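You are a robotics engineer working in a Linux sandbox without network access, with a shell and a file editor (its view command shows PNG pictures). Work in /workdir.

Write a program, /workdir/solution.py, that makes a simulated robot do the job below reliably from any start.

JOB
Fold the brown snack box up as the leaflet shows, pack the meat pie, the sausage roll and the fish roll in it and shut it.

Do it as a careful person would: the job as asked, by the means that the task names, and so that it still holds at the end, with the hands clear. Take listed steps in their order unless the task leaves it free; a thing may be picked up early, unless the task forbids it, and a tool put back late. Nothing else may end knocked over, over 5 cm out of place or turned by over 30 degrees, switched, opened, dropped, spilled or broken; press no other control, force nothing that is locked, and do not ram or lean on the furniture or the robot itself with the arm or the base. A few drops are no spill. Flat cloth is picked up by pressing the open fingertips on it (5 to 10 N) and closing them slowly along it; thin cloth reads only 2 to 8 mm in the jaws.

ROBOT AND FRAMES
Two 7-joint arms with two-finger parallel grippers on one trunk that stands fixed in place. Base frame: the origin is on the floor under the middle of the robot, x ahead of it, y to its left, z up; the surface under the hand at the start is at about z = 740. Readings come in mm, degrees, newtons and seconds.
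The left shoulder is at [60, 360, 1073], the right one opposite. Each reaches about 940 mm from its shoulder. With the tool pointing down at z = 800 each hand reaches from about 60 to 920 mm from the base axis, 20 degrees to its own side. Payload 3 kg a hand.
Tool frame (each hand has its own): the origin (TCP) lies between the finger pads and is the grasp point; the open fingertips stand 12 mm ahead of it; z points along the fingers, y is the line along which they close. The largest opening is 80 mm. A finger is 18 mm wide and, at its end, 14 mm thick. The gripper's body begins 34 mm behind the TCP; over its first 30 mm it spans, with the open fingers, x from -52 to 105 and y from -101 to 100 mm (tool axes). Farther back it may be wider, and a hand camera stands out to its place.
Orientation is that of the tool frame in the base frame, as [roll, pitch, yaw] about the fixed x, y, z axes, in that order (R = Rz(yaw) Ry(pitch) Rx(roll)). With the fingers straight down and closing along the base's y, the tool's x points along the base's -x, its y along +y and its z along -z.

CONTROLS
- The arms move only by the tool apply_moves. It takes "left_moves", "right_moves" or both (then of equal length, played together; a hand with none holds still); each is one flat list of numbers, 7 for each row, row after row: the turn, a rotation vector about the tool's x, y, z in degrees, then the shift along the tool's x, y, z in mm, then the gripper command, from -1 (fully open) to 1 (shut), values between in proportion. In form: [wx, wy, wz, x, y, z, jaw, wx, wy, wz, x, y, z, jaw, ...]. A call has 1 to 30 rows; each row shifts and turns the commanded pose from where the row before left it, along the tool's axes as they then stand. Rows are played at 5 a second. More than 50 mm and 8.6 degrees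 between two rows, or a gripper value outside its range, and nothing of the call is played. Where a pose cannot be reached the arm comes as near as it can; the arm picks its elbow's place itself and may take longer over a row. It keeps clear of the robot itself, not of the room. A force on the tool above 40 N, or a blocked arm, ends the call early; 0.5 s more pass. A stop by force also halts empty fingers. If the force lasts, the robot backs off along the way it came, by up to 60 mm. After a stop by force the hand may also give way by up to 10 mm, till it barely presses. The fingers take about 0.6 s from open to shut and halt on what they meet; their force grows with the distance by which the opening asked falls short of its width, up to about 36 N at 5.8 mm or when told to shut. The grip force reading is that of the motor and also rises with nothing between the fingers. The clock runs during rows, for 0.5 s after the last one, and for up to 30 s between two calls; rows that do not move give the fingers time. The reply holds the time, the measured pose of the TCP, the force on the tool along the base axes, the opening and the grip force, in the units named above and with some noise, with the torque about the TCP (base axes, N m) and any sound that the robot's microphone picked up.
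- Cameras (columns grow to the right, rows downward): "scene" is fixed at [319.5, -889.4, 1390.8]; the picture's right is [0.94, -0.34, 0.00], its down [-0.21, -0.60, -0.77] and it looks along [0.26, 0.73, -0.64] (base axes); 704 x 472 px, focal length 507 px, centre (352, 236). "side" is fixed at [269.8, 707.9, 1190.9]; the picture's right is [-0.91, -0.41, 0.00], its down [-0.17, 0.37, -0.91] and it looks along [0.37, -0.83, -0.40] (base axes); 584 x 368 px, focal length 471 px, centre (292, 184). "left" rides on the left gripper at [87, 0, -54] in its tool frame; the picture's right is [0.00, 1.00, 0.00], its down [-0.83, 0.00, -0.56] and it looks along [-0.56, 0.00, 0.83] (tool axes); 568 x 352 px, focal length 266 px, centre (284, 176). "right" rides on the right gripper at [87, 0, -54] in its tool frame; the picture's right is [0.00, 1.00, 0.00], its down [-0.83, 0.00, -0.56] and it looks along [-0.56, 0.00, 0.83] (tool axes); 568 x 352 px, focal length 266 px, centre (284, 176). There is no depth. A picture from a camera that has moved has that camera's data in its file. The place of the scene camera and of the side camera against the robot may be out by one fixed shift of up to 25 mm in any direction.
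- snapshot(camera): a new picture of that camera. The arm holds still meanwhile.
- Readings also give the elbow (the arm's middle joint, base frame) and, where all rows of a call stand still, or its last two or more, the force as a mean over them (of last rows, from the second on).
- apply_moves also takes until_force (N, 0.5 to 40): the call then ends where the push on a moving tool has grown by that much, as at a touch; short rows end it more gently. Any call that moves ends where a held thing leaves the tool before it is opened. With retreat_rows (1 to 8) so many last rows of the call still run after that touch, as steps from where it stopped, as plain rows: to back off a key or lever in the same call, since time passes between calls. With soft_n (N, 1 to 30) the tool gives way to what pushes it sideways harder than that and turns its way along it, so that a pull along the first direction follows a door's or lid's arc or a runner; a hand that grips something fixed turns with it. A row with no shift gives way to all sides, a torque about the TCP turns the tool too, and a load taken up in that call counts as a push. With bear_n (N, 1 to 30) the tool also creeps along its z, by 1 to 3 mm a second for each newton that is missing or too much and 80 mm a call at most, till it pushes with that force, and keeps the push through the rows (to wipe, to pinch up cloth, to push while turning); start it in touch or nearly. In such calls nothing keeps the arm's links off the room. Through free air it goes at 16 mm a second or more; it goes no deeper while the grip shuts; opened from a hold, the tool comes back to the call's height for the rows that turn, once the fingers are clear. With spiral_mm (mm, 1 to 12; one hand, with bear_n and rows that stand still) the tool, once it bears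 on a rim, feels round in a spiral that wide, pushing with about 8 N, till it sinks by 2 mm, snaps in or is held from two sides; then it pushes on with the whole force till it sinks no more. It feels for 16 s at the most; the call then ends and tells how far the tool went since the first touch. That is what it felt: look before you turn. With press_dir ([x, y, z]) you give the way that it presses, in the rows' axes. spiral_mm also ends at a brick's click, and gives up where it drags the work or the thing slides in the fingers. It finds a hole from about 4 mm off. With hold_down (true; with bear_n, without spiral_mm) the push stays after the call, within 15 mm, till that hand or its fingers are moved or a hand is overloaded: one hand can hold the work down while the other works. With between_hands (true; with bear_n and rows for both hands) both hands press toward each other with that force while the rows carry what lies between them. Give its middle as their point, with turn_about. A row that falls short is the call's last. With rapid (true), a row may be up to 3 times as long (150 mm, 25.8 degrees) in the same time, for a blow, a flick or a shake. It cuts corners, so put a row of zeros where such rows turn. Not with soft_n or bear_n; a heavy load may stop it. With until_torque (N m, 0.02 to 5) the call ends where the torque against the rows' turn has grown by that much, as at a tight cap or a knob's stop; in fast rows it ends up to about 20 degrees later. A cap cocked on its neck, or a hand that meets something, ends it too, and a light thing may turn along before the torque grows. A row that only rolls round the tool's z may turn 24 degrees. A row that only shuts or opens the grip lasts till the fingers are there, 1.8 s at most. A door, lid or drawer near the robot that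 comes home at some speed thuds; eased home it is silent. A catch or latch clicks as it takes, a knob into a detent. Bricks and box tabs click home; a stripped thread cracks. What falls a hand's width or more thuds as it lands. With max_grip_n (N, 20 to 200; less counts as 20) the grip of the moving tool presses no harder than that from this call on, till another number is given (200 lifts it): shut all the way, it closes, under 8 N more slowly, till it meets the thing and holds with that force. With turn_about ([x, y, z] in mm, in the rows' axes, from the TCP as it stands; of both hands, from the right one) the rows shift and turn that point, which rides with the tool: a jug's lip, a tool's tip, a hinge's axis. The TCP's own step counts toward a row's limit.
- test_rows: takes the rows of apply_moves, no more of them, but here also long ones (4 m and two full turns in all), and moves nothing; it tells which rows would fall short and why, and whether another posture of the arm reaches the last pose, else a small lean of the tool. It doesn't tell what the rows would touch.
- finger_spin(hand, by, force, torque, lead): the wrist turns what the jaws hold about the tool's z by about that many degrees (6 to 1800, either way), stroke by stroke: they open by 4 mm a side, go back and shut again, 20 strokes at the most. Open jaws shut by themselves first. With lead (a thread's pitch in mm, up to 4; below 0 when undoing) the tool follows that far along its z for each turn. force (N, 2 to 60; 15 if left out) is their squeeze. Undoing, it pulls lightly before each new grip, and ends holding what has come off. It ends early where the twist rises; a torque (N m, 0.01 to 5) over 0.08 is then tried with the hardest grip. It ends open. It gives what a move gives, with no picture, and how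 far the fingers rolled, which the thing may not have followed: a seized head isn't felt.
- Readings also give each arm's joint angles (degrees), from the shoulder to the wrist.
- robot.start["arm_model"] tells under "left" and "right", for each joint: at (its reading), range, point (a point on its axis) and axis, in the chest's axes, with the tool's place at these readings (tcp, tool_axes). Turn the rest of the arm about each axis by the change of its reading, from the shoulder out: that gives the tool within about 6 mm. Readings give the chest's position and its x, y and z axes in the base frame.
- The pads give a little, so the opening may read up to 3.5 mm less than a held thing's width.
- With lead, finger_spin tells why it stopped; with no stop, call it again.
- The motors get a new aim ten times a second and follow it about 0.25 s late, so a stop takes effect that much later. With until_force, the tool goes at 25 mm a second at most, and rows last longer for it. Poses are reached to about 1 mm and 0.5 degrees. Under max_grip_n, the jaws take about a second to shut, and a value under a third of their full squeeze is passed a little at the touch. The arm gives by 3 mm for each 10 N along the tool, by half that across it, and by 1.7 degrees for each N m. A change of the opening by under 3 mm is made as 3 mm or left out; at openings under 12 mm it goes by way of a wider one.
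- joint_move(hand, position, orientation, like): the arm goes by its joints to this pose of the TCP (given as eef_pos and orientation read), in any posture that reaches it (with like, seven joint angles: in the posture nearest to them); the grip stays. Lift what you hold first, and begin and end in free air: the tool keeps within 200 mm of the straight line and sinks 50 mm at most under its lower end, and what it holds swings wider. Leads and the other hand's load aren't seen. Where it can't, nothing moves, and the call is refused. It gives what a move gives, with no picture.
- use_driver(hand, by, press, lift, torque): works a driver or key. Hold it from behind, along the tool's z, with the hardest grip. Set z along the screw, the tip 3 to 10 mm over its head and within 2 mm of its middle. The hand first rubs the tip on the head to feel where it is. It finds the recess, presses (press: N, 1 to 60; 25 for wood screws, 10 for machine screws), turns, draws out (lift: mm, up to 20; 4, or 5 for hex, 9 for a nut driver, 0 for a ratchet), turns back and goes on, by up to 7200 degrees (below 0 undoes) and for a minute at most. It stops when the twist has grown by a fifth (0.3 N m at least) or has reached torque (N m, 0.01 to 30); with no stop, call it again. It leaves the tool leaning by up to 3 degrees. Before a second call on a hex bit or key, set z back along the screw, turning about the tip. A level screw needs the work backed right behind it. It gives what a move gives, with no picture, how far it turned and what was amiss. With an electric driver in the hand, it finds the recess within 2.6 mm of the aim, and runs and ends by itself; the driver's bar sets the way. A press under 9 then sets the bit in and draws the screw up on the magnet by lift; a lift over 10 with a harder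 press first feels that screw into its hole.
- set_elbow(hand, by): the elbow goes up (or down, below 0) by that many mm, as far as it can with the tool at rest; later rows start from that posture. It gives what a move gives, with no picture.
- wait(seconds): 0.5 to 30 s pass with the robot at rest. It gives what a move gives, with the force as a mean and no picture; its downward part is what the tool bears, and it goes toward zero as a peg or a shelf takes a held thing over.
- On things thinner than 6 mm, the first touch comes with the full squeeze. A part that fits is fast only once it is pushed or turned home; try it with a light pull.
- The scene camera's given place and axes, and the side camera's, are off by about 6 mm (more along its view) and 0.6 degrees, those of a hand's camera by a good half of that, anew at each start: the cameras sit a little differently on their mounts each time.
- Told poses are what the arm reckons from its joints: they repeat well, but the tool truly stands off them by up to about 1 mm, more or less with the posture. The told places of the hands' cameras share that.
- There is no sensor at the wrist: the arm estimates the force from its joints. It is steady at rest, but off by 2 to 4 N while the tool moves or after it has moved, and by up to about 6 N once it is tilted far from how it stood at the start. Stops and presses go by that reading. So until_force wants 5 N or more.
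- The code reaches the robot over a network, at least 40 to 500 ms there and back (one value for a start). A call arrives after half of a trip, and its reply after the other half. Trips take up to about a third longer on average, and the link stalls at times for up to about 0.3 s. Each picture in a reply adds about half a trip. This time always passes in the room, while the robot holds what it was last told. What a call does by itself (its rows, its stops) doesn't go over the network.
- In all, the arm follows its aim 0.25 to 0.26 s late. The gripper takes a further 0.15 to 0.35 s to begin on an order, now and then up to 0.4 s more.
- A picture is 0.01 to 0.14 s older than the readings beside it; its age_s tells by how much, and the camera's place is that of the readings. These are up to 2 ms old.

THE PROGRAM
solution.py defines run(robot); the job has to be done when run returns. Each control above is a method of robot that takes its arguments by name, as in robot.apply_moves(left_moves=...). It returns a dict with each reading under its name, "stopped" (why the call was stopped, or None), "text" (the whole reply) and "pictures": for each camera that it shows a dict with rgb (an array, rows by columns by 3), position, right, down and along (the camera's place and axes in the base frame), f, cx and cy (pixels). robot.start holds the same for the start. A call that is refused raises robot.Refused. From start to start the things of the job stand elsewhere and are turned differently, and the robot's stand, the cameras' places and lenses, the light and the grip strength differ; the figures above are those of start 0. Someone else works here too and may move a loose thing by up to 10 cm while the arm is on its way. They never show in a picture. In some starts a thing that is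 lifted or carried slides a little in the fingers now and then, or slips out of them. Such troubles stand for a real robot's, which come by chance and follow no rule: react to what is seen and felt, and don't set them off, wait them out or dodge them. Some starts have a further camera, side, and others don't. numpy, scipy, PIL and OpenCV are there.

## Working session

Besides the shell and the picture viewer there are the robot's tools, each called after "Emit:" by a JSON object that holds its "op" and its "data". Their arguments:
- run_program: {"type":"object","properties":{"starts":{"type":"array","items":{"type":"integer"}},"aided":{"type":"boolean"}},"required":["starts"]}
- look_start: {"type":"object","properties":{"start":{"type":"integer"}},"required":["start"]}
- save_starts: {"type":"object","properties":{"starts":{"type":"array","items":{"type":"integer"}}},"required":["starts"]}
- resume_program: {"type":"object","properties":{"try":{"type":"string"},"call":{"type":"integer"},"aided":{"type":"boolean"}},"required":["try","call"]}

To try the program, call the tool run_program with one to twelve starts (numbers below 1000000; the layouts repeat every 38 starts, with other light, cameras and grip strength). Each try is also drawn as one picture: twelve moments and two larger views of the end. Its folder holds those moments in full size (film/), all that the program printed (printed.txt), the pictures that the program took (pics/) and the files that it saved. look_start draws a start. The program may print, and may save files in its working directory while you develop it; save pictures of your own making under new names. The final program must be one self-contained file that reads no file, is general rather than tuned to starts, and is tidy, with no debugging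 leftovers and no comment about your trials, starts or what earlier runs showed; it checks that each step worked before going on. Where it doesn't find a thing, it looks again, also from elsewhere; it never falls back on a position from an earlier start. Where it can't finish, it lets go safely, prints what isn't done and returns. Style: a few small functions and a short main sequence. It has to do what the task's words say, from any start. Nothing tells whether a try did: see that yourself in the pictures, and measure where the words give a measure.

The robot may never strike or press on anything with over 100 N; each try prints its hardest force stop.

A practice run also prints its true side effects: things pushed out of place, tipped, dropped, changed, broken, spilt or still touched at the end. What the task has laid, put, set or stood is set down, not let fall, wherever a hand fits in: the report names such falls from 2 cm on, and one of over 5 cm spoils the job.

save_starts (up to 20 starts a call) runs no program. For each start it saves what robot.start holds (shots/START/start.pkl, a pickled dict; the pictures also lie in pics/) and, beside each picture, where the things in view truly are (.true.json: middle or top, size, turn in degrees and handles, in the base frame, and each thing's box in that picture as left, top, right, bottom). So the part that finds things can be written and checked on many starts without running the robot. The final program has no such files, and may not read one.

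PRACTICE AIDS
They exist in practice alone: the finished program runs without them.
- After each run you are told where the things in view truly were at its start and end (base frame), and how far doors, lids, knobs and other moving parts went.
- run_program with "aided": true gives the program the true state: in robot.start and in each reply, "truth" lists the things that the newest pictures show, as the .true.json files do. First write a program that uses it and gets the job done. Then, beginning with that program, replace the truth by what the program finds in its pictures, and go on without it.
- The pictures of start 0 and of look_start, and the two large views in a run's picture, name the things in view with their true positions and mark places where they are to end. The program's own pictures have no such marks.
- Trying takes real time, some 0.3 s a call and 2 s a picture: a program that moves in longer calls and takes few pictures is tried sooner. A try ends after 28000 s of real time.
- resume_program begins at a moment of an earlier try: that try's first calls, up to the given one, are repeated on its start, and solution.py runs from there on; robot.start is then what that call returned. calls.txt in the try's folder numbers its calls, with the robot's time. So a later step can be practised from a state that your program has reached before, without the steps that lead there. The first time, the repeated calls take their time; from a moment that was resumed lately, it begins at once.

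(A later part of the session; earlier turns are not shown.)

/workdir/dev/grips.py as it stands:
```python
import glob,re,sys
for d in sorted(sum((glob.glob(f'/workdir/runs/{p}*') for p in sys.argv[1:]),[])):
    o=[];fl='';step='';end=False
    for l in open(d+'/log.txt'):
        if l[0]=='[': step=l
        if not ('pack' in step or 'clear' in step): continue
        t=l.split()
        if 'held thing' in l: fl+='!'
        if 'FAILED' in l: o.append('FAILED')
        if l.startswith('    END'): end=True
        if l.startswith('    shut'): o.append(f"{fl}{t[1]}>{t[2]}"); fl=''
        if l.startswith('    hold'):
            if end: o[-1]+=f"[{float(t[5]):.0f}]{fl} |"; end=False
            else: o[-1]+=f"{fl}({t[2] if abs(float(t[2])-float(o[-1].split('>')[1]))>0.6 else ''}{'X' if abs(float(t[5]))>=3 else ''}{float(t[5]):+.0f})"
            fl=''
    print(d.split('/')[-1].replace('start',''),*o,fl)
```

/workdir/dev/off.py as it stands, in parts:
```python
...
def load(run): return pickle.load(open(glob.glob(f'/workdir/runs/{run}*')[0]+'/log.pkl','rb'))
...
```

Emit:
{"op": "run_program", "data": {"starts": [12,13,14,15,16,17,18,19], "aided": true}}

```text
start 12: the program ran to its end; ended at 857 s after 366 calls; force stops 0; side effects: none; picture: runs/118_start12/film.png
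truly, at the start (base frame, mm): brown snack box middle [613.0, -153.0, 741.0], turned -174.0 degrees; meat pie middle [454.0, 244.0, 753.0], turned 158.0 degrees; brown snack box inside top [613.0, -155.0, 743.0], turned -174.0 degrees; sausage roll middle [486.0, 114.0, 753.0], turned -115.0 degrees; fish roll middle [667.0, 193.0, 752.0], turned 115.0 degrees; brown snack box back wall middle [626.0, -275.0, 741.0], turned to -0.0 degrees (shut 90.0, open 0.0); brown snack box right back ear middle [508.0, -287.0, 741.0], turned to 0.0 degrees (shut 90.0, open 0.0); brown snack box right side middle [496.0, -165.0, 741.0], turned to 0.0 degrees (shut 90.0, open 0.0); brown snack box lid middle [638.0, -393.0, 741.0], turned to 0.0 degrees (shut 90.0, open 0.0); brown snack box right lid wing middle [531.0, -408.0, 741.0], turned to 0.0 degrees (shut 90.0, open 0.0); brown snack box left back ear middle [743.0, -262.0, 741.0], turned to 0.0 degrees (shut 90.0, open 0.0); brown snack box left side middle [731.0, -141.0, 741.0], turned to 0.0 degrees (shut 90.0, open 0.0); brown snack box right front ear middle [483.0, -43.0, 741.0], turned to -0.0 degrees (shut 90.0, open 0.0); brown snack box front wall middle [600.0, -30.0, 741.0], turned to -0.0 degrees (shut 90.0, open 0.0); brown snack box wall top middle [597.0, 0.0, 741.0], turned to -0.0 degrees (shut 90.0, open 0.0); brown snack box left lid wing middle [746.0, -385.0, 741.0], turned to 0.0 degrees (shut 90.0, open 0.0)
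truly, at the end (base frame, mm): brown snack box middle [503.0, -17.0, 741.0], turned 180.0 degrees; meat pie middle [466.0, 3.0, 756.0], turned 90.0 degrees; brown snack box inside top [503.0, -19.0, 743.0], turned 180.0 degrees; sausage roll middle [549.0, -2.0, 756.0], turned -90.0 degrees; fish roll middle [512.0, -78.0, 755.0], turned -180.0 degrees; brown snack box wall top middle [503.0, 77.0, 795.0], turned to 84.3 degrees (shut 90.0, open 0.0); brown snack box right front ear middle [441.0, 77.0, 768.0], turned to 89.6 degrees (shut 90.0, open 0.0); brown snack box front wall middle [503.0, 80.0, 768.0], turned to 89.5 degrees (shut 90.0, open 0.0); brown snack box inner wall middle [503.0, 73.0, 769.0], turned to 95.3 degrees (shut 90.0, open 0.0); brown snack box lid flap middle [503.0, 69.0, 766.0], turned to 85.5 degrees (shut 90.0, open 0.0); brown snack box right side middle [411.0, -16.0, 768.0], turned to 89.9 degrees (shut 90.0, open 0.0); brown snack box right lid wing middle [417.0, -20.0, 770.0], turned to 92.2 degrees (shut 90.0, open 0.0); brown snack box lid middle [503.0, -23.0, 791.0], turned to 93.8 degrees (shut 90.0, open 0.0); brown snack box left front ear middle [566.0, 76.0, 768.0], turned to 89.6 degrees (shut 90.0, open 0.0); brown snack box back wall middle [503.0, -114.0, 768.0], turned to 88.2 degrees (shut 90.0, open 0.0); brown snack box left back ear middle [565.0, -109.0, 768.0], turned to 93.1 degrees (shut 90.0, open 0.0)
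truly, parts that move: brown snack box back wall turns from 90 (shut) to 0 (open) degrees: -0 at the start, -5 to 90.6 on the way, 88.2 at the end; brown snack box right back ear turns from 90 (shut) to 0 (open) degrees: 0 at the start, -72.3 to 171.8 on the way, 93.9 at the end; brown snack box right side turns from 90 (shut) to 0 (open) degrees: 0 at the start, 0 to 159.1 on the way, 89.9 at the end; brown snack box lid turns from 90 (shut) to 0 (open) degrees: 0 at the start, -2.1 to 93.8 on the way, 93.8 at the end; brown snack box right lid wing turns from 90 (shut) to 0 (open) degrees: 0 at the start, 0 to 161.2 on the way, 92.2 at the end; brown snack box left back ear turns from 90 (shut) to 0 (open) degrees: 0 at the start, -54.8 to 165.3 on the way, 93.1 at the end; brown snack box left side turns from 90 (shut) to 0 (open) degrees: 0 at the start, 0 to 155 on the way, 89.7 at the end; brown snack box right front ear turns from 90 (shut) to 0 (open) degrees: -0 at the start, -72.3 to 143.8 on the way, 89.6 at the end
The box is folded, packed and shut.

start 13: the program ran to its end; ended at 758 s after 326 calls; force stops 0; side effects: none; picture: runs/118_start13/film.png
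truly, at the start (base frame, mm): brown snack box middle [584.0, -54.0, 741.0], turned 171.0 degrees; meat pie middle [467.0, 284.0, 753.0], turned 75.0 degrees; brown snack box inside top [583.0, -56.0, 743.0], turned 171.0 degrees; sausage roll middle [567.0, 266.0, 753.0], turned -77.0 degrees; fish roll middle [698.0, 270.0, 752.0], turned -14.0 degrees; brown snack box right back ear middle [448.0, -156.0, 741.0], turned to 0.0 degrees (shut 90.0, open 0.0); brown snack box back wall middle [564.0, -176.0, 741.0], turned to -0.0 degrees (shut 90.0, open 0.0); brown snack box right side middle [467.0, -35.0, 741.0], turned to 0.0 degrees (shut 90.0, open 0.0); brown snack box right lid wing middle [438.0, -278.0, 741.0], turned to 0.0 degrees (shut 90.0, open 0.0); brown snack box lid middle [545.0, -292.0, 741.0], turned to 0.0 degrees (shut 90.0, open 0.0); brown snack box left back ear middle [680.0, -194.0, 741.0], turned to 0.0 degrees (shut 90.0, open 0.0); brown snack box left side middle [700.0, -73.0, 741.0], turned to 0.0 degrees (shut 90.0, open 0.0); brown snack box right front ear middle [487.0, 86.0, 741.0], turned to -0.0 degrees (shut 90.0, open 0.0); brown snack box left lid wing middle [651.0, -313.0, 741.0], turned to 0.0 degrees (shut 90.0, open 0.0); brown snack box front wall middle [603.0, 68.0, 741.0], turned to -0.0 degrees (shut 90.0, open 0.0); brown snack box wall top middle [608.0, 97.0, 741.0], turned to -0.0 degrees (shut 90.0, open 0.0)
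truly, at the end (base frame, mm): brown snack box middle [502.0, -16.0, 741.0], turned -180.0 degrees; meat pie middle [466.0, 3.0, 756.0], turned 90.0 degrees; brown snack box inside top [502.0, -17.0, 743.0], turned -180.0 degrees; sausage roll middle [548.0, 1.0, 756.0], turned -90.0 degrees; fish roll middle [508.0, -77.0, 755.0], turned 0.0 degrees; brown snack box wall top middle [502.0, 78.0, 794.0], turned to 90.8 degrees (shut 90.0, open 0.0); brown snack box right front ear middle [440.0, 78.0, 768.0], turned to 89.6 degrees (shut 90.0, open 0.0); brown snack box front wall middle [502.0, 81.0, 768.0], turned to 89.5 degrees (shut 90.0, open 0.0); brown snack box inner wall middle [502.0, 75.0, 768.0], turned to 89.3 degrees (shut 90.0, open 0.0); brown snack box lid flap middle [502.0, 70.0, 769.0], turned to 85.9 degrees (shut 90.0, open 0.0); brown snack box right lid wing middle [417.0, -19.0, 772.0], turned to 93.8 degrees (shut 90.0, open 0.0); brown snack box right side middle [411.0, -16.0, 768.0], turned to 89.9 degrees (shut 90.0, open 0.0); brown snack box lid middle [502.0, -22.0, 793.0], turned to 93.0 degrees (shut 90.0, open 0.0); brown snack box left front ear middle [565.0, 78.0, 768.0], turned to 89.6 degrees (shut 90.0, open 0.0); brown snack box back wall middle [503.0, -113.0, 768.0], turned to 87.9 degrees (shut 90.0, open 0.0); brown snack box left back ear middle [565.0, -108.0, 768.0], turned to 91.7 degrees (shut 90.0, open 0.0)
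truly, parts that move: brown snack box right back ear turns from 90 (shut) to 0 (open) degrees: 0 at the start, -72.2 to 170.3 on the way, 92 at the end; brown snack box back wall turns from 90 (shut) to 0 (open) degrees: -0 at the start, -5.7 to 90.6 on the way, 87.9 at the end; brown snack box right side turns from 90 (shut) to 0 (open) degrees: 0 at the start, 0 to 159.1 on the way, 89.9 at the end; brown snack box right lid wing turns from 90 (shut) to 0 (open) degrees: 0 at the start, 0 to 164.9 on the way, 93.8 at the end; brown snack box lid turns from 90 (shut) to 0 (open) degrees: 0 at the start, -2.1 to 93 on the way, 93 at the end; brown snack box left back ear turns from 90 (shut) to 0 (open) degrees: 0 at the start, -53.5 to 165.7 on the way, 91.7 at the end; brown snack box left side turns from 90 (shut) to 0 (open) degrees: 0 at the start, 0 to 154.9 on the way, 89.5 at the end; brown snack box right front ear turns from 90 (shut) to 0 (open) degrees: -0 at the start, -72.3 to 144.1 on the way, 89.6 at the end
The box is folded, packed and shut.

start 14: the program ran to its end; ended at 748 s after 326 calls; force stops 0; side effects: none; picture: runs/118_start14/film.png
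truly, at the start (base frame, mm): brown snack box middle [586.0, 43.0, 741.0], turned -167.0 degrees; meat pie middle [464.0, 327.0, 753.0], turned -32.0 degrees; brown snack box inside top [586.0, 41.0, 743.0], turned -167.0 degrees; sausage roll middle [797.0, 150.0, 753.0], turned -17.0 degrees; fish roll middle [763.0, 258.0, 752.0], turned 167.0 degrees; brown snack box back wall middle [613.0, -78.0, 741.0], turned to -0.0 degrees (shut 90.0, open 0.0); brown snack box lid middle [639.0, -193.0, 741.0], turned to 0.0 degrees (shut 90.0, open 0.0); brown snack box left back ear middle [728.0, -51.0, 741.0], turned to 0.0 degrees (shut 90.0, open 0.0); brown snack box left lid wing middle [745.0, -172.0, 741.0], turned to 0.0 degrees (shut 90.0, open 0.0); brown snack box right back ear middle [498.0, -103.0, 741.0], turned to 0.0 degrees (shut 90.0, open 0.0); brown snack box right lid wing middle [535.0, -220.0, 741.0], turned to 0.0 degrees (shut 90.0, open 0.0); brown snack box inner wall middle [545.0, 221.0, 741.0], turned to -0.0 degrees (shut 90.0, open 0.0); brown snack box left side middle [701.0, 69.0, 741.0], turned to 0.0 degrees (shut 90.0, open 0.0); brown snack box wall top middle [552.0, 192.0, 741.0], turned to -0.0 degrees (shut 90.0, open 0.0); brown snack box lid flap middle [665.0, -303.0, 741.0], turned to 0.0 degrees (shut 90.0, open 0.0); leaflet middle [929.0, -166.0, 873.0], turned -89.0 degrees
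truly, at the end (base frame, mm): brown snack box middle [497.0, -18.0, 741.0], turned 179.0 degrees; meat pie middle [460.0, 0.0, 756.0], turned -92.0 degrees; brown snack box inside top [497.0, -20.0, 743.0], turned 179.0 degrees; sausage roll middle [542.0, -3.0, 756.0], turned -90.0 degrees; fish roll middle [501.0, -82.0, 755.0], turned 180.0 degrees; brown snack box wall top middle [498.0, 75.0, 795.0], turned to 88.6 degrees (shut 90.0, open 0.0); brown snack box right front ear middle [436.0, 76.0, 768.0], turned to 89.6 degrees (shut 90.0, open 0.0); brown snack box front wall middle [498.0, 79.0, 768.0], turned to 89.5 degrees (shut 90.0, open 0.0); brown snack box inner wall middle [498.0, 72.0, 769.0], turned to 91.9 degrees (shut 90.0, open 0.0); brown snack box lid flap middle [498.0, 68.0, 768.0], turned to 84.7 degrees (shut 90.0, open 0.0); brown snack box right side middle [405.0, -17.0, 768.0], turned to 90.3 degrees (shut 90.0, open 0.0); brown snack box right lid wing middle [410.0, -21.0, 771.0], turned to 91.3 degrees (shut 90.0, open 0.0); brown snack box lid middle [497.0, -25.0, 792.0], turned to 93.7 degrees (shut 90.0, open 0.0); brown snack box left front ear middle [560.0, 74.0, 768.0], turned to 89.6 degrees (shut 90.0, open 0.0); brown snack box back wall middle [495.0, -116.0, 768.0], turned to 87.8 degrees (shut 90.0, open 0.0); brown snack box left back ear middle [558.0, -112.0, 768.0], turned to 90.7 degrees (shut 90.0, open 0.0)
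truly, parts that move: brown snack box back wall turns from 90 (shut) to 0 (open) degrees: -0 at the start, -8.8 to 90.6 on the way, 87.8 at the end; brown snack box lid turns from 90 (shut) to 0 (open) degrees: 0 at the start, -2.2 to 93.7 on the way, 93.7 at the end; brown snack box left back ear turns from 90 (shut) to 0 (open) degrees: 0 at the start, -52.9 to 167.6 on the way, 90.7 at the end; brown snack box left lid wing turns from 90 (shut) to 0 (open) degrees: 0 at the start, 0 to 163.4 on the way, 93.3 at the end; brown snack box right back ear turns from 90 (shut) to 0 (open) degrees: 0 at the start, -72.1 to 167.7 on the way, 90.7 at the end; brown snack box right lid wing turns from 90 (shut) to 0 (open) degrees: 0 at the start, 0 to 160.6 on the way, 91.3 at the end; brown snack box inner wall turns from 90 (shut) to 0 (open) degrees: -0 at the start, -10.8 to 109.3 on the way, 91.9 at the end; brown snack box left side turns from 90 (shut) to 0 (open) degrees: 0 at the start, 0 to 155 on the way, 89.5 at the end
The box is folded, packed and shut.

start 15: the program ran to its end; ended at 841 s after 392 calls; force stops 0; side effects: meat pie was let fall 4 cm into its place; picture: runs/118_start15/film.png
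truly, at the start (base frame, mm): brown snack box middle [532.0, -201.0, 741.0], turned -170.0 degrees; meat pie middle [559.0, 133.0, 753.0], turned 47.0 degrees; brown snack box inside top [533.0, -203.0, 743.0], turned -170.0 degrees; sausage roll middle [740.0, 98.0, 753.0], turned 81.0 degrees; fish roll middle [641.0, 284.0, 752.0], turned 104.0 degrees; brown snack box back wall middle [553.0, -323.0, 741.0], turned to -0.0 degrees (shut 90.0, open 0.0); brown snack box left side middle [649.0, -181.0, 741.0], turned to 0.0 degrees (shut 90.0, open 0.0); brown snack box left back ear middle [669.0, -302.0, 741.0], turned to 0.0 degrees (shut 90.0, open 0.0); brown snack box right side middle [416.0, -221.0, 741.0], turned to 0.0 degrees (shut 90.0, open 0.0); brown snack box right back ear middle [437.0, -342.0, 741.0], turned to 0.0 degrees (shut 90.0, open 0.0); brown snack box front wall middle [512.0, -79.0, 741.0], turned to -0.0 degrees (shut 90.0, open 0.0); brown snack box inner wall middle [502.0, -21.0, 741.0], turned to -0.0 degrees (shut 90.0, open 0.0); brown snack box lid middle [573.0, -439.0, 741.0], turned to 0.0 degrees (shut 90.0, open 0.0); brown snack box left front ear middle [628.0, -60.0, 741.0], turned to -0.0 degrees (shut 90.0, open 0.0); brown snack box wall top middle [507.0, -50.0, 741.0], turned to -0.0 degrees (shut 90.0, open 0.0); brown snack box left lid wing middle [680.0, -424.0, 741.0], turned to 0.0 degrees (shut 90.0, open 0.0)
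truly, at the end (base frame, mm): brown snack box middle [500.0, -26.0, 742.0], turned -180.0 degrees; meat pie middle [450.0, 101.0, 752.0], turned -9.0 degrees; brown snack box inside top [500.0, -27.0, 743.0], turned -180.0 degrees; sausage roll middle [784.0, 238.0, 753.0], turned 90.0 degrees; fish roll middle [641.0, 284.0, 752.0], turned 104.0 degrees; brown snack box lid flap middle [500.0, -344.0, 853.0], turned to 60.2 degrees (shut 90.0, open 0.0); brown snack box left lid wing middle [586.0, -251.0, 818.0], turned to 92.7 degrees (shut 90.0, open 0.0); brown snack box lid middle [500.0, -256.0, 797.0], turned to -1.9 degrees (shut 90.0, open 0.0); brown snack box wall top middle [500.0, 68.0, 794.0], turned to 94.8 degrees (shut 90.0, open 0.0); brown snack box right front ear middle [438.0, 68.0, 768.0], turned to 89.6 degrees (shut 90.0, open 0.0); brown snack box right lid wing middle [414.0, -251.0, 818.0], turned to 92.9 degrees (shut 90.0, open 0.0); brown snack box front wall middle [500.0, 71.0, 768.0], turned to 89.5 degrees (shut 90.0, open 0.0); brown snack box inner wall middle [500.0, 64.0, 768.0], turned to 84.7 degrees (shut 90.0, open 0.0); brown snack box right side middle [408.0, -26.0, 768.0], turned to 90.2 degrees (shut 90.0, open 0.0); brown snack box left front ear middle [562.0, 68.0, 768.0], turned to 89.6 degrees (shut 90.0, open 0.0); brown snack box back wall middle [500.0, -147.0, 752.0], turned to 23.9 degrees (shut 90.0, open 0.0)
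truly, parts that move: brown snack box back wall turns from 90 (shut) to 0 (open) degrees: -0 at the start, -3.9 to 23.9 on the way, 23.9 at the end; brown snack box left side turns from 90 (shut) to 0 (open) degrees: 0 at the start, 0 to 155.1 on the way, 89.8 at the end; brown snack box left back ear turns from 90 (shut) to 0 (open) degrees: 0 at the start, -54.2 to 169.7 on the way, 96.5 at the end; brown snack box right side turns from 90 (shut) to 0 (open) degrees: 0 at the start, 0 to 156 on the way, 90.2 at the end; brown snack box right back ear turns from 90 (shut) to 0 (open) degrees: 0 at the start, -62.1 to 168.4 on the way, 96 at the end; brown snack box front wall turns from 90 (shut) to 0 (open) degrees: -0 at the start, -1.6 to 90.6 on the way, 89.5 at the end; brown snack box inner wall turns from 90 (shut) to 0 (open) degrees: -0 at the start, -8 to 108.9 on the way, 84.7 at the end; brown snack box lid turns from 90 (shut) to 0 (open) degrees: 0 at the start, -1.9 to 12.3 on the way, -1.9 at the end
Could not pack the meat pie: something lies where the meat pie has to go.
Could not pack the meat pie: something lies where the meat pie has to go.
Could not pack the meat pie: something is in the way beside the meat pie.
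Not done: pack the meat pie, pack the sausage roll, pack the fish roll, shut the lid.

start 16: the program ran to its end; ended at 828 s after 387 calls; force stops 0; side effects: none; picture: runs/118_start16/film.png
truly, at the start (base frame, mm): brown snack box middle [600.0, -291.0, 741.0], turned 178.0 degrees; meat pie middle [760.0, 27.0, 753.0], turned -25.0 degrees; brown snack box inside top [600.0, -293.0, 743.0], turned 178.0 degrees; sausage roll middle [566.0, 8.0, 753.0], turned -50.0 degrees; fish roll middle [707.0, 197.0, 752.0], turned -75.0 degrees; brown snack box right side middle [482.0, -286.0, 741.0], turned to 0.0 degrees (shut 90.0, open 0.0); brown snack box right front ear middle [487.0, -164.0, 741.0], turned to -0.0 degrees (shut 90.0, open 0.0); brown snack box right back ear middle [477.0, -408.0, 741.0], turned to 0.0 degrees (shut 90.0, open 0.0); brown snack box front wall middle [605.0, -168.0, 741.0], turned to -0.0 degrees (shut 90.0, open 0.0); brown snack box wall top middle [606.0, -138.0, 741.0], turned to -0.0 degrees (shut 90.0, open 0.0); brown snack box inner wall middle [607.0, -108.0, 741.0], turned to -0.0 degrees (shut 90.0, open 0.0); brown snack box back wall middle [595.0, -414.0, 741.0], turned to -0.0 degrees (shut 90.0, open 0.0); brown snack box left side middle [718.0, -296.0, 741.0], turned to 0.0 degrees (shut 90.0, open 0.0); brown snack box left front ear middle [723.0, -173.0, 741.0], turned to -0.0 degrees (shut 90.0, open 0.0); brown snack box right lid wing middle [482.0, -531.0, 741.0], turned to 0.0 degrees (shut 90.0, open 0.0); brown snack box left back ear middle [713.0, -418.0, 741.0], turned to 0.0 degrees (shut 90.0, open 0.0)
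truly, at the end (base frame, mm): brown snack box middle [537.0, -21.0, 741.0], turned 179.0 degrees; meat pie middle [501.0, -2.0, 756.0], turned -91.0 degrees; brown snack box inside top [537.0, -23.0, 743.0], turned 179.0 degrees; sausage roll middle [583.0, -6.0, 756.0], turned -90.0 degrees; fish roll middle [543.0, -82.0, 755.0], turned 0.0 degrees; brown snack box wall top middle [538.0, 72.0, 795.0], turned to 89.7 degrees (shut 90.0, open 0.0); brown snack box right front ear middle [476.0, 73.0, 768.0], turned to 89.6 degrees (shut 90.0, open 0.0); brown snack box front wall middle [538.0, 76.0, 768.0], turned to 89.5 degrees (shut 90.0, open 0.0); brown snack box inner wall middle [538.0, 69.0, 768.0], turned to 89.8 degrees (shut 90.0, open 0.0); brown snack box lid flap middle [538.0, 64.0, 766.0], turned to 85.9 degrees (shut 90.0, open 0.0); brown snack box right side middle [445.0, -20.0, 768.0], turned to 90.2 degrees (shut 90.0, open 0.0); brown snack box right lid wing middle [451.0, -24.0, 770.0], turned to 93.6 degrees (shut 90.0, open 0.0); brown snack box lid middle [537.0, -28.0, 791.0], turned to 93.7 degrees (shut 90.0, open 0.0); brown snack box left front ear middle [601.0, 71.0, 768.0], turned to 89.6 degrees (shut 90.0, open 0.0); brown snack box back wall middle [535.0, -119.0, 768.0], turned to 88.4 degrees (shut 90.0, open 0.0); brown snack box left back ear middle [598.0, -113.0, 768.0], turned to 95.0 degrees (shut 90.0, open 0.0)
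truly, parts that move: brown snack box right side turns from 90 (shut) to 0 (open) degrees: 0 at the start, 0 to 158.3 on the way, 90.2 at the end; brown snack box right front ear turns from 90 (shut) to 0 (open) degrees: -0 at the start, -69.6 to 144.4 on the way, 89.6 at the end; brown snack box right back ear turns from 90 (shut) to 0 (open) degrees: 0 at the start, -69.5 to 168 on the way, 95.3 at the end; brown snack box front wall turns from 90 (shut) to 0 (open) degrees: -0 at the start, -2.2 to 90.7 on the way, 89.5 at the end; brown snack box wall top turns from 90 (shut) to 0 (open) degrees: -0 at the start, -0 to 143 on the way, 89.7 at the end; brown snack box inner wall turns from 90 (shut) to 0 (open) degrees: -0 at the start, -11 to 109.1 on the way, 89.8 at the end; brown snack box back wall turns from 90 (shut) to 0 (open) degrees: -0 at the start, -4.2 to 90.7 on the way, 88.4 at the end; brown snack box left side turns from 90 (shut) to 0 (open) degrees: 0 at the start, 0 to 155.1 on the way, 89.8 at the end
The box is folded, packed and shut.

start 17: the program ran to its end; ended at 795 s after 335 calls; force stops 0; side effects: none; picture: runs/118_start17/film.png
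truly, at the start (base frame, mm): brown snack box middle [584.0, -113.0, 741.0], turned 163.0 degrees; meat pie middle [547.0, 321.0, 753.0], turned 26.0 degrees; brown snack box inside top [583.0, -114.0, 743.0], turned 163.0 degrees; sausage roll middle [689.0, 279.0, 753.0], turned 81.0 degrees; fish roll middle [808.0, 342.0, 752.0], turned -165.0 degrees; brown snack box right side middle [471.0, -78.0, 741.0], turned to 0.0 degrees (shut 90.0, open 0.0); brown snack box back wall middle [547.0, -230.0, 741.0], turned to -0.0 degrees (shut 90.0, open 0.0); brown snack box right back ear middle [435.0, -195.0, 741.0], turned to 0.0 degrees (shut 90.0, open 0.0); brown snack box left side middle [697.0, -148.0, 741.0], turned to 0.0 degrees (shut 90.0, open 0.0); brown snack box front wall middle [621.0, 5.0, 741.0], turned to -0.0 degrees (shut 90.0, open 0.0); brown snack box left back ear middle [660.0, -265.0, 741.0], turned to 0.0 degrees (shut 90.0, open 0.0); brown snack box right front ear middle [508.0, 39.0, 741.0], turned to -0.0 degrees (shut 90.0, open 0.0); brown snack box wall top middle [629.0, 34.0, 741.0], turned to -0.0 degrees (shut 90.0, open 0.0); brown snack box left front ear middle [733.0, -31.0, 741.0], turned to -0.0 degrees (shut 90.0, open 0.0); brown snack box inner wall middle [638.0, 62.0, 741.0], turned to -0.0 degrees (shut 90.0, open 0.0); brown snack box lid middle [512.0, -343.0, 741.0], turned to 0.0 degrees (shut 90.0, open 0.0)
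truly, at the end (base frame, mm): brown snack box middle [535.0, -21.0, 741.0], turned 180.0 degrees; meat pie middle [498.0, 0.0, 756.0], turned -90.0 degrees; brown snack box inside top [535.0, -23.0, 743.0], turned 180.0 degrees; sausage roll middle [580.0, -4.0, 756.0], turned 90.0 degrees; fish roll middle [543.0, -81.0, 755.0], turned -180.0 degrees; brown snack box wall top middle [535.0, 72.0, 795.0], turned to 90.1 degrees (shut 90.0, open 0.0); brown snack box right front ear middle [473.0, 72.0, 768.0], turned to 89.6 degrees (shut 90.0, open 0.0); brown snack box front wall middle [535.0, 76.0, 768.0], turned to 89.5 degrees (shut 90.0, open 0.0); brown snack box inner wall middle [535.0, 69.0, 768.0], turned to 89.6 degrees (shut 90.0, open 0.0); brown snack box lid flap middle [535.0, 64.0, 767.0], turned to 85.6 degrees (shut 90.0, open 0.0); brown snack box right side middle [443.0, -21.0, 768.0], turned to 89.8 degrees (shut 90.0, open 0.0); brown snack box right lid wing middle [449.0, -25.0, 771.0], turned to 94.4 degrees (shut 90.0, open 0.0); brown snack box lid middle [535.0, -28.0, 792.0], turned to 93.8 degrees (shut 90.0, open 0.0); brown snack box left front ear middle [597.0, 72.0, 768.0], turned to 89.6 degrees (shut 90.0, open 0.0); brown snack box back wall middle [534.0, -119.0, 768.0], turned to 88.1 degrees (shut 90.0, open 0.0); brown snack box left back ear middle [597.0, -114.0, 768.0], turned to 92.2 degrees (shut 90.0, open 0.0)
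truly, parts that move: brown snack box right side turns from 90 (shut) to 0 (open) degrees: 0 at the start, 0 to 157.8 on the way, 89.8 at the end; brown snack box back wall turns from 90 (shut) to 0 (open) degrees: -0 at the start, -4.6 to 90.6 on the way, 88.1 at the end; brown snack box right back ear turns from 90 (shut) to 0 (open) degrees: 0 at the start, -68 to 170.8 on the way, 92.7 at the end; brown snack box left side turns from 90 (shut) to 0 (open) degrees: 0 at the start, 0 to 155.1 on the way, 89.4 at the end; brown snack box front wall turns from 90 (shut) to 0 (open) degrees: -0 at the start, -3.1 to 90.7 on the way, 89.5 at the end; brown snack box left back ear turns from 90 (shut) to 0 (open) degrees: 0 at the start, -55.4 to 164.9 on the way, 92.2 at the end; brown snack box right front ear turns from 90 (shut) to 0 (open) degrees: -0 at the start, -68.1 to 143.7 on the way, 89.6 at the end; brown snack box wall top turns from 90 (shut) to 0 (open) degrees: -0 at the start, -0 to 142.6 on the way, 90.1 at the end
The box is folded, packed and shut.

start 18: the program ran to its end; ended at 855 s after 389 calls; force stops 0; side effects: none; picture: runs/118_start18/film.png
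truly, at the start (base frame, mm): brown snack box middle [546.0, -108.0, 741.0], turned 180.0 degrees; meat pie middle [449.0, 214.0, 753.0], turned 61.0 degrees; brown snack box inside top [546.0, -110.0, 743.0], turned 180.0 degrees; sausage roll middle [597.0, 192.0, 753.0], turned 77.0 degrees; fish roll middle [654.0, 291.0, 752.0], turned 3.0 degrees; brown snack box right side middle [428.0, -107.0, 741.0], turned to 0.0 degrees (shut 90.0, open 0.0); brown snack box front wall middle [547.0, 15.0, 741.0], turned to -0.0 degrees (shut 90.0, open 0.0); brown snack box right front ear middle [429.0, 15.0, 741.0], turned to -0.0 degrees (shut 90.0, open 0.0); brown snack box back wall middle [545.0, -231.0, 741.0], turned to -0.0 degrees (shut 90.0, open 0.0); brown snack box inner wall middle [547.0, 75.0, 741.0], turned to -0.0 degrees (shut 90.0, open 0.0); brown snack box wall top middle [547.0, 45.0, 741.0], turned to -0.0 degrees (shut 90.0, open 0.0); brown snack box left side middle [664.0, -109.0, 741.0], turned to 0.0 degrees (shut 90.0, open 0.0); brown snack box right back ear middle [427.0, -230.0, 741.0], turned to 0.0 degrees (shut 90.0, open 0.0); brown snack box left front ear middle [665.0, 14.0, 741.0], turned to -0.0 degrees (shut 90.0, open 0.0); brown snack box left back ear middle [663.0, -231.0, 741.0], turned to 0.0 degrees (shut 90.0, open 0.0); brown snack box lid middle [544.0, -349.0, 741.0], turned to 0.0 degrees (shut 90.0, open 0.0)
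truly, at the end (base frame, mm): brown snack box middle [497.0, -18.0, 741.0], turned 179.0 degrees; meat pie middle [461.0, 1.0, 756.0], turned 89.0 degrees; brown snack box inside top [497.0, -20.0, 743.0], turned 179.0 degrees; sausage roll middle [543.0, -3.0, 756.0], turned 90.0 degrees; fish roll middle [502.0, -80.0, 755.0], turned 0.0 degrees; brown snack box wall top middle [498.0, 75.0, 795.0], turned to 86.9 degrees (shut 90.0, open 0.0); brown snack box right front ear middle [436.0, 76.0, 768.0], turned to 89.6 degrees (shut 90.0, open 0.0); brown snack box front wall middle [498.0, 79.0, 768.0], turned to 89.5 degrees (shut 90.0, open 0.0); brown snack box inner wall middle [498.0, 72.0, 769.0], turned to 93.6 degrees (shut 90.0, open 0.0); brown snack box lid flap middle [498.0, 68.0, 767.0], turned to 84.8 degrees (shut 90.0, open 0.0); brown snack box right side middle [406.0, -17.0, 768.0], turned to 90.1 degrees (shut 90.0, open 0.0); brown snack box right lid wing middle [411.0, -21.0, 771.0], turned to 93.6 degrees (shut 90.0, open 0.0); brown snack box lid middle [497.0, -25.0, 792.0], turned to 93.6 degrees (shut 90.0, open 0.0); brown snack box left front ear middle [560.0, 74.0, 768.0], turned to 89.6 degrees (shut 90.0, open 0.0); brown snack box back wall middle [496.0, -116.0, 768.0], turned to 88.2 degrees (shut 90.0, open 0.0); brown snack box left back ear middle [558.0, -110.0, 768.0], turned to 93.6 degrees (shut 90.0, open 0.0)
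truly, parts that move: brown snack box right side turns from 90 (shut) to 0 (open) degrees: 0 at the start, 0 to 158.6 on the way, 90.1 at the end; brown snack box front wall turns from 90 (shut) to 0 (open) degrees: -0 at the start, -0.4 to 90.6 on the way, 89.5 at the end; brown snack box right front ear turns from 90 (shut) to 0 (open) degrees: -0 at the start, -70.6 to 144.1 on the way, 89.6 at the end; brown snack box back wall turns from 90 (shut) to 0 (open) degrees: -0 at the start, -4.7 to 90.7 on the way, 88.2 at the end; brown snack box inner wall turns from 90 (shut) to 0 (open) degrees: -0 at the start, -7.4 to 108.2 on the way, 93.6 at the end; brown snack box wall top turns from 90 (shut) to 0 (open) degrees: -0 at the start, -0 to 141.5 on the way, 86.9 at the end; brown snack box left side turns from 90 (shut) to 0 (open) degrees: 0 at the start, 0 to 155.4 on the way, 89.6 at the end; brown snack box right back ear turns from 90 (shut) to 0 (open) degrees: 0 at the start, -70.6 to 169.2 on the way, 93.9 at the end
The box is folded, packed and shut.

start 19: the program ran to its end; ended at 892 s after 394 calls; force stops 0; side effects: none; picture: runs/118_start19/film.png
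truly, at the start (base frame, mm): brown snack box middle [621.0, -155.0, 741.0], turned -168.0 degrees; meat pie middle [458.0, 115.0, 753.0], turned 115.0 degrees; brown snack box inside top [621.0, -157.0, 743.0], turned -168.0 degrees; sausage roll middle [567.0, 246.0, 753.0], turned 88.0 degrees; fish roll middle [707.0, 188.0, 752.0], turned 36.0 degrees; brown snack box back wall middle [646.0, -276.0, 741.0], turned to -0.0 degrees (shut 90.0, open 0.0); brown snack box left side middle [736.0, -131.0, 741.0], turned to 0.0 degrees (shut 90.0, open 0.0); brown snack box right side middle [505.0, -179.0, 741.0], turned to 0.0 degrees (shut 90.0, open 0.0); brown snack box front wall middle [596.0, -34.0, 741.0], turned to -0.0 degrees (shut 90.0, open 0.0); brown snack box left back ear middle [761.0, -251.0, 741.0], turned to 0.0 degrees (shut 90.0, open 0.0); brown snack box right back ear middle [530.0, -299.0, 741.0], turned to 0.0 degrees (shut 90.0, open 0.0); brown snack box wall top middle [589.0, -5.0, 741.0], turned to -0.0 degrees (shut 90.0, open 0.0); brown snack box left front ear middle [711.0, -11.0, 741.0], turned to -0.0 degrees (shut 90.0, open 0.0); brown snack box right front ear middle [480.0, -59.0, 741.0], turned to -0.0 degrees (shut 90.0, open 0.0); brown snack box inner wall middle [583.0, 24.0, 741.0], turned to -0.0 degrees (shut 90.0, open 0.0); brown snack box lid middle [670.0, -391.0, 741.0], turned to 0.0 degrees (shut 90.0, open 0.0)
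truly, at the end (base frame, mm): brown snack box middle [498.0, -17.0, 741.0], turned 180.0 degrees; meat pie middle [460.0, 1.0, 756.0], turned 90.0 degrees; brown snack box inside top [498.0, -18.0, 743.0], turned 180.0 degrees; sausage roll middle [543.0, -1.0, 756.0], turned 89.0 degrees; fish roll middle [504.0, -79.0, 755.0], turned 0.0 degrees; brown snack box wall top middle [498.0, 77.0, 795.0], turned to 90.4 degrees (shut 90.0, open 0.0); brown snack box right front ear middle [436.0, 77.0, 768.0], turned to 89.6 degrees (shut 90.0, open 0.0); brown snack box front wall middle [498.0, 80.0, 768.0], turned to 89.5 degrees (shut 90.0, open 0.0); brown snack box inner wall middle [498.0, 74.0, 768.0], turned to 89.8 degrees (shut 90.0, open 0.0); brown snack box lid flap middle [498.0, 69.0, 769.0], turned to 86.4 degrees (shut 90.0, open 0.0); brown snack box right lid wing middle [411.0, -19.0, 772.0], turned to 91.9 degrees (shut 90.0, open 0.0); brown snack box right side middle [406.0, -16.0, 768.0], turned to 89.9 degrees (shut 90.0, open 0.0); brown snack box lid middle [498.0, -23.0, 793.0], turned to 92.6 degrees (shut 90.0, open 0.0); brown snack box left front ear middle [561.0, 76.0, 768.0], turned to 89.6 degrees (shut 90.0, open 0.0); brown snack box back wall middle [497.0, -114.0, 768.0], turned to 88.4 degrees (shut 90.0, open 0.0); brown snack box left back ear middle [559.0, -107.0, 768.0], turned to 95.6 degrees (shut 90.0, open 0.0)
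truly, parts that move: brown snack box back wall turns from 90 (shut) to 0 (open) degrees: -0 at the start, -6 to 90.7 on the way, 88.4 at the end; brown snack box left side turns from 90 (shut) to 0 (open) degrees: 0 at the start, 0 to 154.7 on the way, 89.5 at the end; brown snack box right side turns from 90 (shut) to 0 (open) degrees: 0 at the start, 0 to 159.6 on the way, 89.9 at the end; brown snack box front wall turns from 90 (shut) to 0 (open) degrees: -0 at the start, -0.1 to 90.5 on the way, 89.5 at the end; brown snack box left back ear turns from 90 (shut) to 0 (open) degrees: 0 at the start, -53.6 to 168.7 on the way, 95.6 at the end; brown snack box right back ear turns from 90 (shut) to 0 (open) degrees: 0 at the start, -73.7 to 167.6 on the way, 95.7 at the end; brown snack box wall top turns from 90 (shut) to 0 (open) degrees: -0 at the start, -0.1 to 143.6 on the way, 90.4 at the end; brown snack box left front ear turns from 90 (shut) to 0 (open) degrees: -0 at the start, -58.2 to 143.5 on the way, 89.6 at the end
The box is folded, packed and shut.
```

```bash
cd /workdir; python dev/grips.py 118_; sed -n '/pack the meat/,$p' runs/118_start15/log.txt | cut -c1-330
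```

```text
118_12 29.8>28.4(+2) 37.8>36.2(X+4) !52.6>52.8(+1) 37.5>36.0(+2) 29.8>28.4(+1) 
118_13 !52.6>51.7(+0) 37.5>36.1(+2) 29.4>28.1(+0) 
118_14 !52.6>51.5(+1) 37.9>36.3(+1) 29.4>28.2(-0) 
118_15 !52.6>51.5(+1) 37.8>36.6(X+3) !52.6>52.6(X+12) !52.2>52.2(+1) FAILED !52.2>52.4(+1) FAILED FAILED 
118_16 29.6>28.4(+0) !52.6>51.2(+0) 37.6>36.4(+2) !52.6>52.5(+0) 37.6>36.4(+3) 29.6>28.6(+0) 
118_17 !52.6>51.0(+1) 37.8>36.3(+3) 29.6>28.3(+0) 
118_18 !52.6>51.5(+1) 37.1>37.6(X+26) 37.0>36.7(+1) 52.6>52.9(+1) 37.5>38.1(X+25) 36.9>37.1(X+10) !36.6>37.7(37.1X+24) 36.9>37.2(X+4) 29.6>28.4(-0) 
118_19 29.6>29.6(X+24) 29.4>27.8(+1) !52.6>51.5(+1) !52.6>52.5(+1) 37.8>36.4(+0) 29.6>28.1(X+6) 29.1>27.8(+0) 
[682] pack the meat pie
  [692] sight z=150 sausage roll [785.2 239.6 -89.7] off [1.3 4.  0.2] err [-1.6  1.2] 0
  [694] sight z=150 meat pie [543.9 265.2 -90.6] off [0.8 2.4 1. ] err [-2.2  0.9] -1
  [698] sight z=42 meat pie [544.  265.6 -89.7] off [0.4 0.1 0.8] err [-2.6  1. ] 0
    [701.8] L 48,286,2,-91,0,0,53 e -1,1,-1 F 0,-1,2 46.2/9 q -12,18,-32,-55 | R 20,-420,250,90,0,0,80 e 0,0,-1 F 2,1,0 79.6/0 q -18,8,2,-102 | stopped in row 3 (left hand): the held thing left the tool; the commanded pose is now the measured one
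    shut 52.6 52.6 0.5
    hold 52.6 52.6 1.2 moved 12.1 of 77 ('meat pie', 15.0)
    [711.5] L 48,286,2,-91,0,0,52 e 0,0,0 F 0,-2,1 52.2/1 q -13,19,-32,-57 | R 20,-420,250,90,0,0,80 e 0,1,0 F 1,0,0 79.6/0 q -18,8,2,-102 | stopped in row 5 (left hand): the held thing left the tool; the commanded pose is now the measured one
    shut 52.2 52.2 0.7
    hold 52.2 52.2 1.0 moved 0.9 of 76 ('meat pie', 17.0)
    [722.5] L -37,19,7,-90,0,0,52 e -1,0,49 F -1,-1,1 51.8/0 q 12,28,-28,-28 | R 20,-420,250,90,0,0,80 e 0,-1,0 F 1,0,0 79.6/0 q -18,8,2,-102 | stopped in row 1 (left hand): the force on the tool changed by as much as was asked; the commanded pose now lies on the row's line, as far along as the tool got
    [724.4] L -37,19,7,-90,0,0,52 e -1,0,49 F 0,-1,1 51.8/0 q 12,28,-28,-28 | R 20,-421,250,90,0,0,80 e 0,0,0 F 1,0,0 79.6/0 q -18,8,2,-102 | stopped in row 1 (left hand): the force on the tool changed by as much as was asked; the commanded pose now lies on the row's line, as far along as the tool got
    [726.4] L -37,19,7,-90,0,0,52 e 0,0,49 F 0,-2,2 51.8/0 q 12,28,-28,-28 | R 20,-421,250,90,0,0,80 e 0,0,0 F 1,0,0 79.6/0 q -18,8,2,-102 | stopped in row 1 (left hand): the force on the tool changed by as much as was asked; the commanded pose now lies on the row's line, as far along as the tool got
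  FAILED something lies where the meat pie has to go
  [741] look [488.3 -86.3   4.6] err [ 0.3  1.7 -0.2] n=243 fwl=89/90 iw=175/179 bw=20/23 fl=60/60 ns=90/? nw=94/93 nfe=82/90 nbe=96/? fs=91/? fw=91/93 ffe=83/90 fbe=96/96 q3 26 26
  [754] look [499.4 -24.2   0.4] err [-0.8  1.8  0.4] n=381 fwl=90/90 iw=176/179 bw=21/23 fl=59/60 ns=89/90 nw=94/93 nfe=81/90 nbe=96/? fs=89/? fw=92/93 ffe=83/90 fbe=96/? q3 25 25
  [764] sight z=150 meat pie [ 456.3  136.3 -120.5] off [0.4 2.5 1.4] err [-2.6 -0. ] 0
  [767] sight z=42 meat pie [ 456.5  136.3 -120.4] off [0.2 0.2 0.2] err [-2.8  0.1] 1
    [771.4] L -42,161,2,-121,0,0,52 e 0,0,0 F 1,-2,1 52.2/1 q 17,9,-20,-76 | R 20,-420,250,90,0,0,80 e -1,0,0 F -1,0,-1 79.6/0 q -25,15,3,-103 | stopped in row 5 (left hand): the held thing left the tool; the commanded pose is now the measured one
    shut 52.2 52.4 1.3
    hold 52.2 52.2 0.8 moved 0.7 of 77 ('meat pie', 18.0)
    [782.7] L -37,19,7,-90,0,0,52 e 0,-1,48 F 0,-2,1 52.2/0 q 29,13,-13,-38 | R 20,-420,250,90,0,0,80 e 0,0,0 F 0,-1,-1 79.6/0 q -25,15,3,-103 | stopped in row 1 (left hand): the force on the tool changed by as much as was asked; the commanded pose now lies on the row's line, as far along as the tool got
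    [784.6] L -37,19,7,-90,0,0,52 e 0,-1,48 F 0,-2,2 52.2/1 q 28,13,-13,-38 | R 20,-420,250,90,0,0,80 e 0,0,0 F 0,-1,-1 79.6/0 q -25,15,3,-103 | stopped in row 1 (left hand): the force on the tool changed by as much as was asked; the commanded pose now lies on the row's line, as far along as the tool got
    [786.5] L -37,19,7,-90,0,0,52 e 0,0,47 F -1,-1,1 52.2/1 q 28,13,-13,-38 | R 20,-420,250,90,0,0,80 e 0,0,0 F 0,-1,0 79.6/0 q -25,15,3,-103 | stopped in row 1 (left hand): the force on the tool changed by as much as was asked; the commanded pose now lies on the row's line, as far along as the tool got
  FAILED something lies where the meat pie has to go
  [800] look [ 510.1 -116.4    2.4] err [-0.9  1.3  0.1] n=317 fwl=90/90 iw=174/179 bw=21/24 fl=59/60 ns=91/? nw=93/93 nfe=81/90 nbe=96/96 fs=89/? fw=91/93 ffe=82/? fbe=96/96 q3 27 23
  [813] look [499.1 -24.1   0.2] err [-0.8  1.9  0.2] n=342 fwl=88/90 iw=176/179 bw=21/24 fl=57/60 ns=90/90 nw=93/93 nfe=80/90 nbe=96/? fs=89/? fw=91/93 ffe=83/90 fbe=96/? q3 25 22
  [823] sight z=150 sausage roll [785.1 240.6 -89.6] off [1.8 1.5 0. ] err [-2.6  1.1] 0
  [826] sight z=150 meat pie [458.1 101.2  -6.7] off [4.9 1.9 4.5] err [7.9 1.7] 2
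    [829.1] L -41,125,42,-7,0,0,75 e 0,1,14 F 0,-1,3 75.0/0 q 13,18,-16,38 | R 20,-420,250,90,0,0,80 e 0,0,0 F 1,0,0 79.6/0 q -22,12,2,-103 | stopped in row 1 (left hand): the force on the tool changed by as much as was asked; the commanded pose now lies on the row's line, as far along as the tool got
  [829] sight z=56 meat pie [467.3 101.4  -6. ] off [9.1 1.3 0.7] err [17.1  2.5] 3
    [830.5] L -41,125,2,-7,0,0,75 e 0,0,53 F -1,-1,4 75.1/0 q 13,18,-16,38 | R 20,-420,250,90,0,0,80 e 0,0,0 F 0,0,0 79.6/0 q -22,12,2,-103 | stopped in row 1 (left hand): the force on the tool changed by as much as was asked; the commanded pose now lies on the row's line, as far along as the tool got
    [832.4] L -41,125,2,-7,0,0,75 e 0,1,53 F -1,-2,2 75.1/1 q 13,17,-16,38 | R 20,-420,250,90,0,0,80 e 0,0,0 F 0,0,0 79.6/0 q -22,12,2,-103 | stopped in row 1 (left hand): the force on the tool changed by as much as was asked; the commanded pose now lies on the row's line, as far along as the tool got
    [834.3] L -41,125,2,-7,0,0,75 e 0,1,53 F 0,-3,2 75.1/1 q 13,17,-16,38 | R 20,-420,250,90,0,0,80 e 0,0,0 F 1,0,0 79.6/0 q -22,12,2,-103 | stopped in row 1 (left hand): the force on the tool changed by as much as was asked; the commanded pose now lies on the row's line, as far along as the tool got
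  FAILED something is in the way beside the meat pie
  [840] look [499.  -23.9   0.2] err [-0.8  1.8  0.1] n=351 fwl=88/90 iw=176/180 bw=22/24 fl=57/60 ns=89/90 nw=92/93 nfe=79/90 nbe=96/? fs=89/? fw=91/93 ffe=83/90 fbe=96/? q3 20 20
```

```bash
cd /workdir; ls runs/118_start15 runs/118_start15/film; awk '$2>695 && $2<745' runs/118_start15/calls.txt | cut -c1-200; python - <<'EOF'
import pickle,numpy as np,cv2
L=pickle.load(open('/workdir/runs/118_start15/log.pkl','rb'))[0]
B=[l for l in L if l['clock']>695 and l['clock']<800 and l['hand']=='left']
for l in B:
    print(round(l['clock'],1), l['aim'][0].round(1), {k:{a:b for a,b in t.items() if a not in('name','box','size')} for k,t in l['truth'].items() if k in('meat pie',)})
EOF
```

```text
runs/118_start15:
calls.txt
film
film.png
log.pkl
log.txt
pics
printed.txt
solution.py

runs/118_start15/film:
00_0s.png
01_37s.png
02_63s.png
03_100s.png
04_152s.png
05_192s.png
06_270s.png
07_340s.png
08_481s.png
09_675s.png
10_750s.png
11_841s.png
295 696.1 s apply_moves
296 697.7 s apply_moves
297 697.8 s snapshot
298 700.4 s apply_moves
299 701.8 s apply_moves
300 703.8 s apply_moves
301 704.0 s snapshot
302 706.5 s apply_moves
303 706.6 s snapshot
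304 709.8 s apply_moves
305 711.5 s apply_moves
306 713.1 s apply_moves
307 713.2 s snapshot
308 715.8 s apply_moves
309 715.9 s snapshot
310 720.7 s apply_moves
311 722.5 s apply_moves
312 723.3 s apply_moves
313 724.4 s apply_moves
314 725.3 s apply_moves
315 726.4 s apply_moves
316 727.2 s apply_moves
317 731.9 s apply_moves
318 733.9 s apply_moves
319 735.6 s apply_moves
320 736.8 s apply_moves
321 738.9 s apply_moves
322 740.2 s joint_move
323 741.3 s joint_move
324 741.4 s snapshot
325 741.6 s snapshot
697.7 [543.9 265.2  42.  -90.6   0.    0.   75. ] {'meat pie': {'centre': [543.0, 263.0, 753.0], 'yaw': 90.0, 'tilt': 0, 'foot_top_z': [740.0, 766.0]}}
703.8 [543.9 265.2   2.5 -90.6   0.    0.   52.6] {'meat pie': {'centre': [544.0, 263.0, 753.0], 'yaw': 90.0, 'tilt': 0, 'foot_top_z': [740.0, 766.0]}}
706.5 [543.9 265.2  20.5 -90.6   0.    0.   52.6] {'meat pie': {'centre': [544.0, 264.0, 768.0], 'yaw': 91.0, 'tilt': 15, 'foot_top_z': [740.0, 797.0]}}
713.1 [543.9 265.2   2.5 -90.6   0.    0.   52.2] {'meat pie': {'centre': [543.0, 263.0, 753.0], 'yaw': 90.0, 'tilt': 0, 'foot_top_z': [740.0, 766.0]}}
715.8 [543.9 265.2  20.5 -90.6   0.    0.   52.2] {'meat pie': {'centre': [544.0, 263.0, 770.0], 'yaw': 90.0, 'tilt': 0, 'foot_top_z': [757.0, 783.0]}}
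741.3 [ 3.972e+02  1.283e+02  2.196e+02 -8.970e+01  1.000e-01 -1.000e-01
  8.000e+01] {'meat pie': {'centre': [443.0, 74.0, 753.0], 'yaw': 57.0, 'tilt': 0, 'foot_top_z': [740.0, 766.0]}}
753.5 [400.  125.  220.  -89.8   0.   -0.   80. ] {'meat pie': {'centre': [455.0, 134.0, 753.0], 'yaw': 59.0, 'tilt': 0, 'foot_top_z': [740.0, 766.0]}}
759.8 [379.1 250.  380.    0.    0.    0.   80. ] {'meat pie': {'centre': [455.0, 134.0, 753.0], 'yaw': 59.0, 'tilt': 0, 'foot_top_z': [740.0, 766.0]}}
763.9 [ 453.9  137.2  150.  -119.1    0.     0.    80. ] {'meat pie': {'centre': [455.0, 134.0, 753.0], 'yaw': 59.0, 'tilt': 0, 'foot_top_z': [740.0, 766.0]}}
767.0 [ 456.3  136.3   42.  -120.5    0.     0.    75. ] {'meat pie': {'centre': [455.0, 134.0, 753.0], 'yaw': 59.0, 'tilt': 0, 'foot_top_z': [740.0, 766.0]}}
773.0 [ 456.3  136.3    2.5 -120.5    0.     0.    52.2] {'meat pie': {'centre': [455.0, 134.0, 753.0], 'yaw': 60.0, 'tilt': 0, 'foot_top_z': [740.0, 766.0]}}
775.7 [ 456.3  136.3   20.5 -120.5    0.     0.    52.2] {'meat pie': {'centre': [455.0, 135.0, 771.0], 'yaw': 60.0, 'tilt': 0, 'foot_top_z': [757.0, 784.0]}}
```

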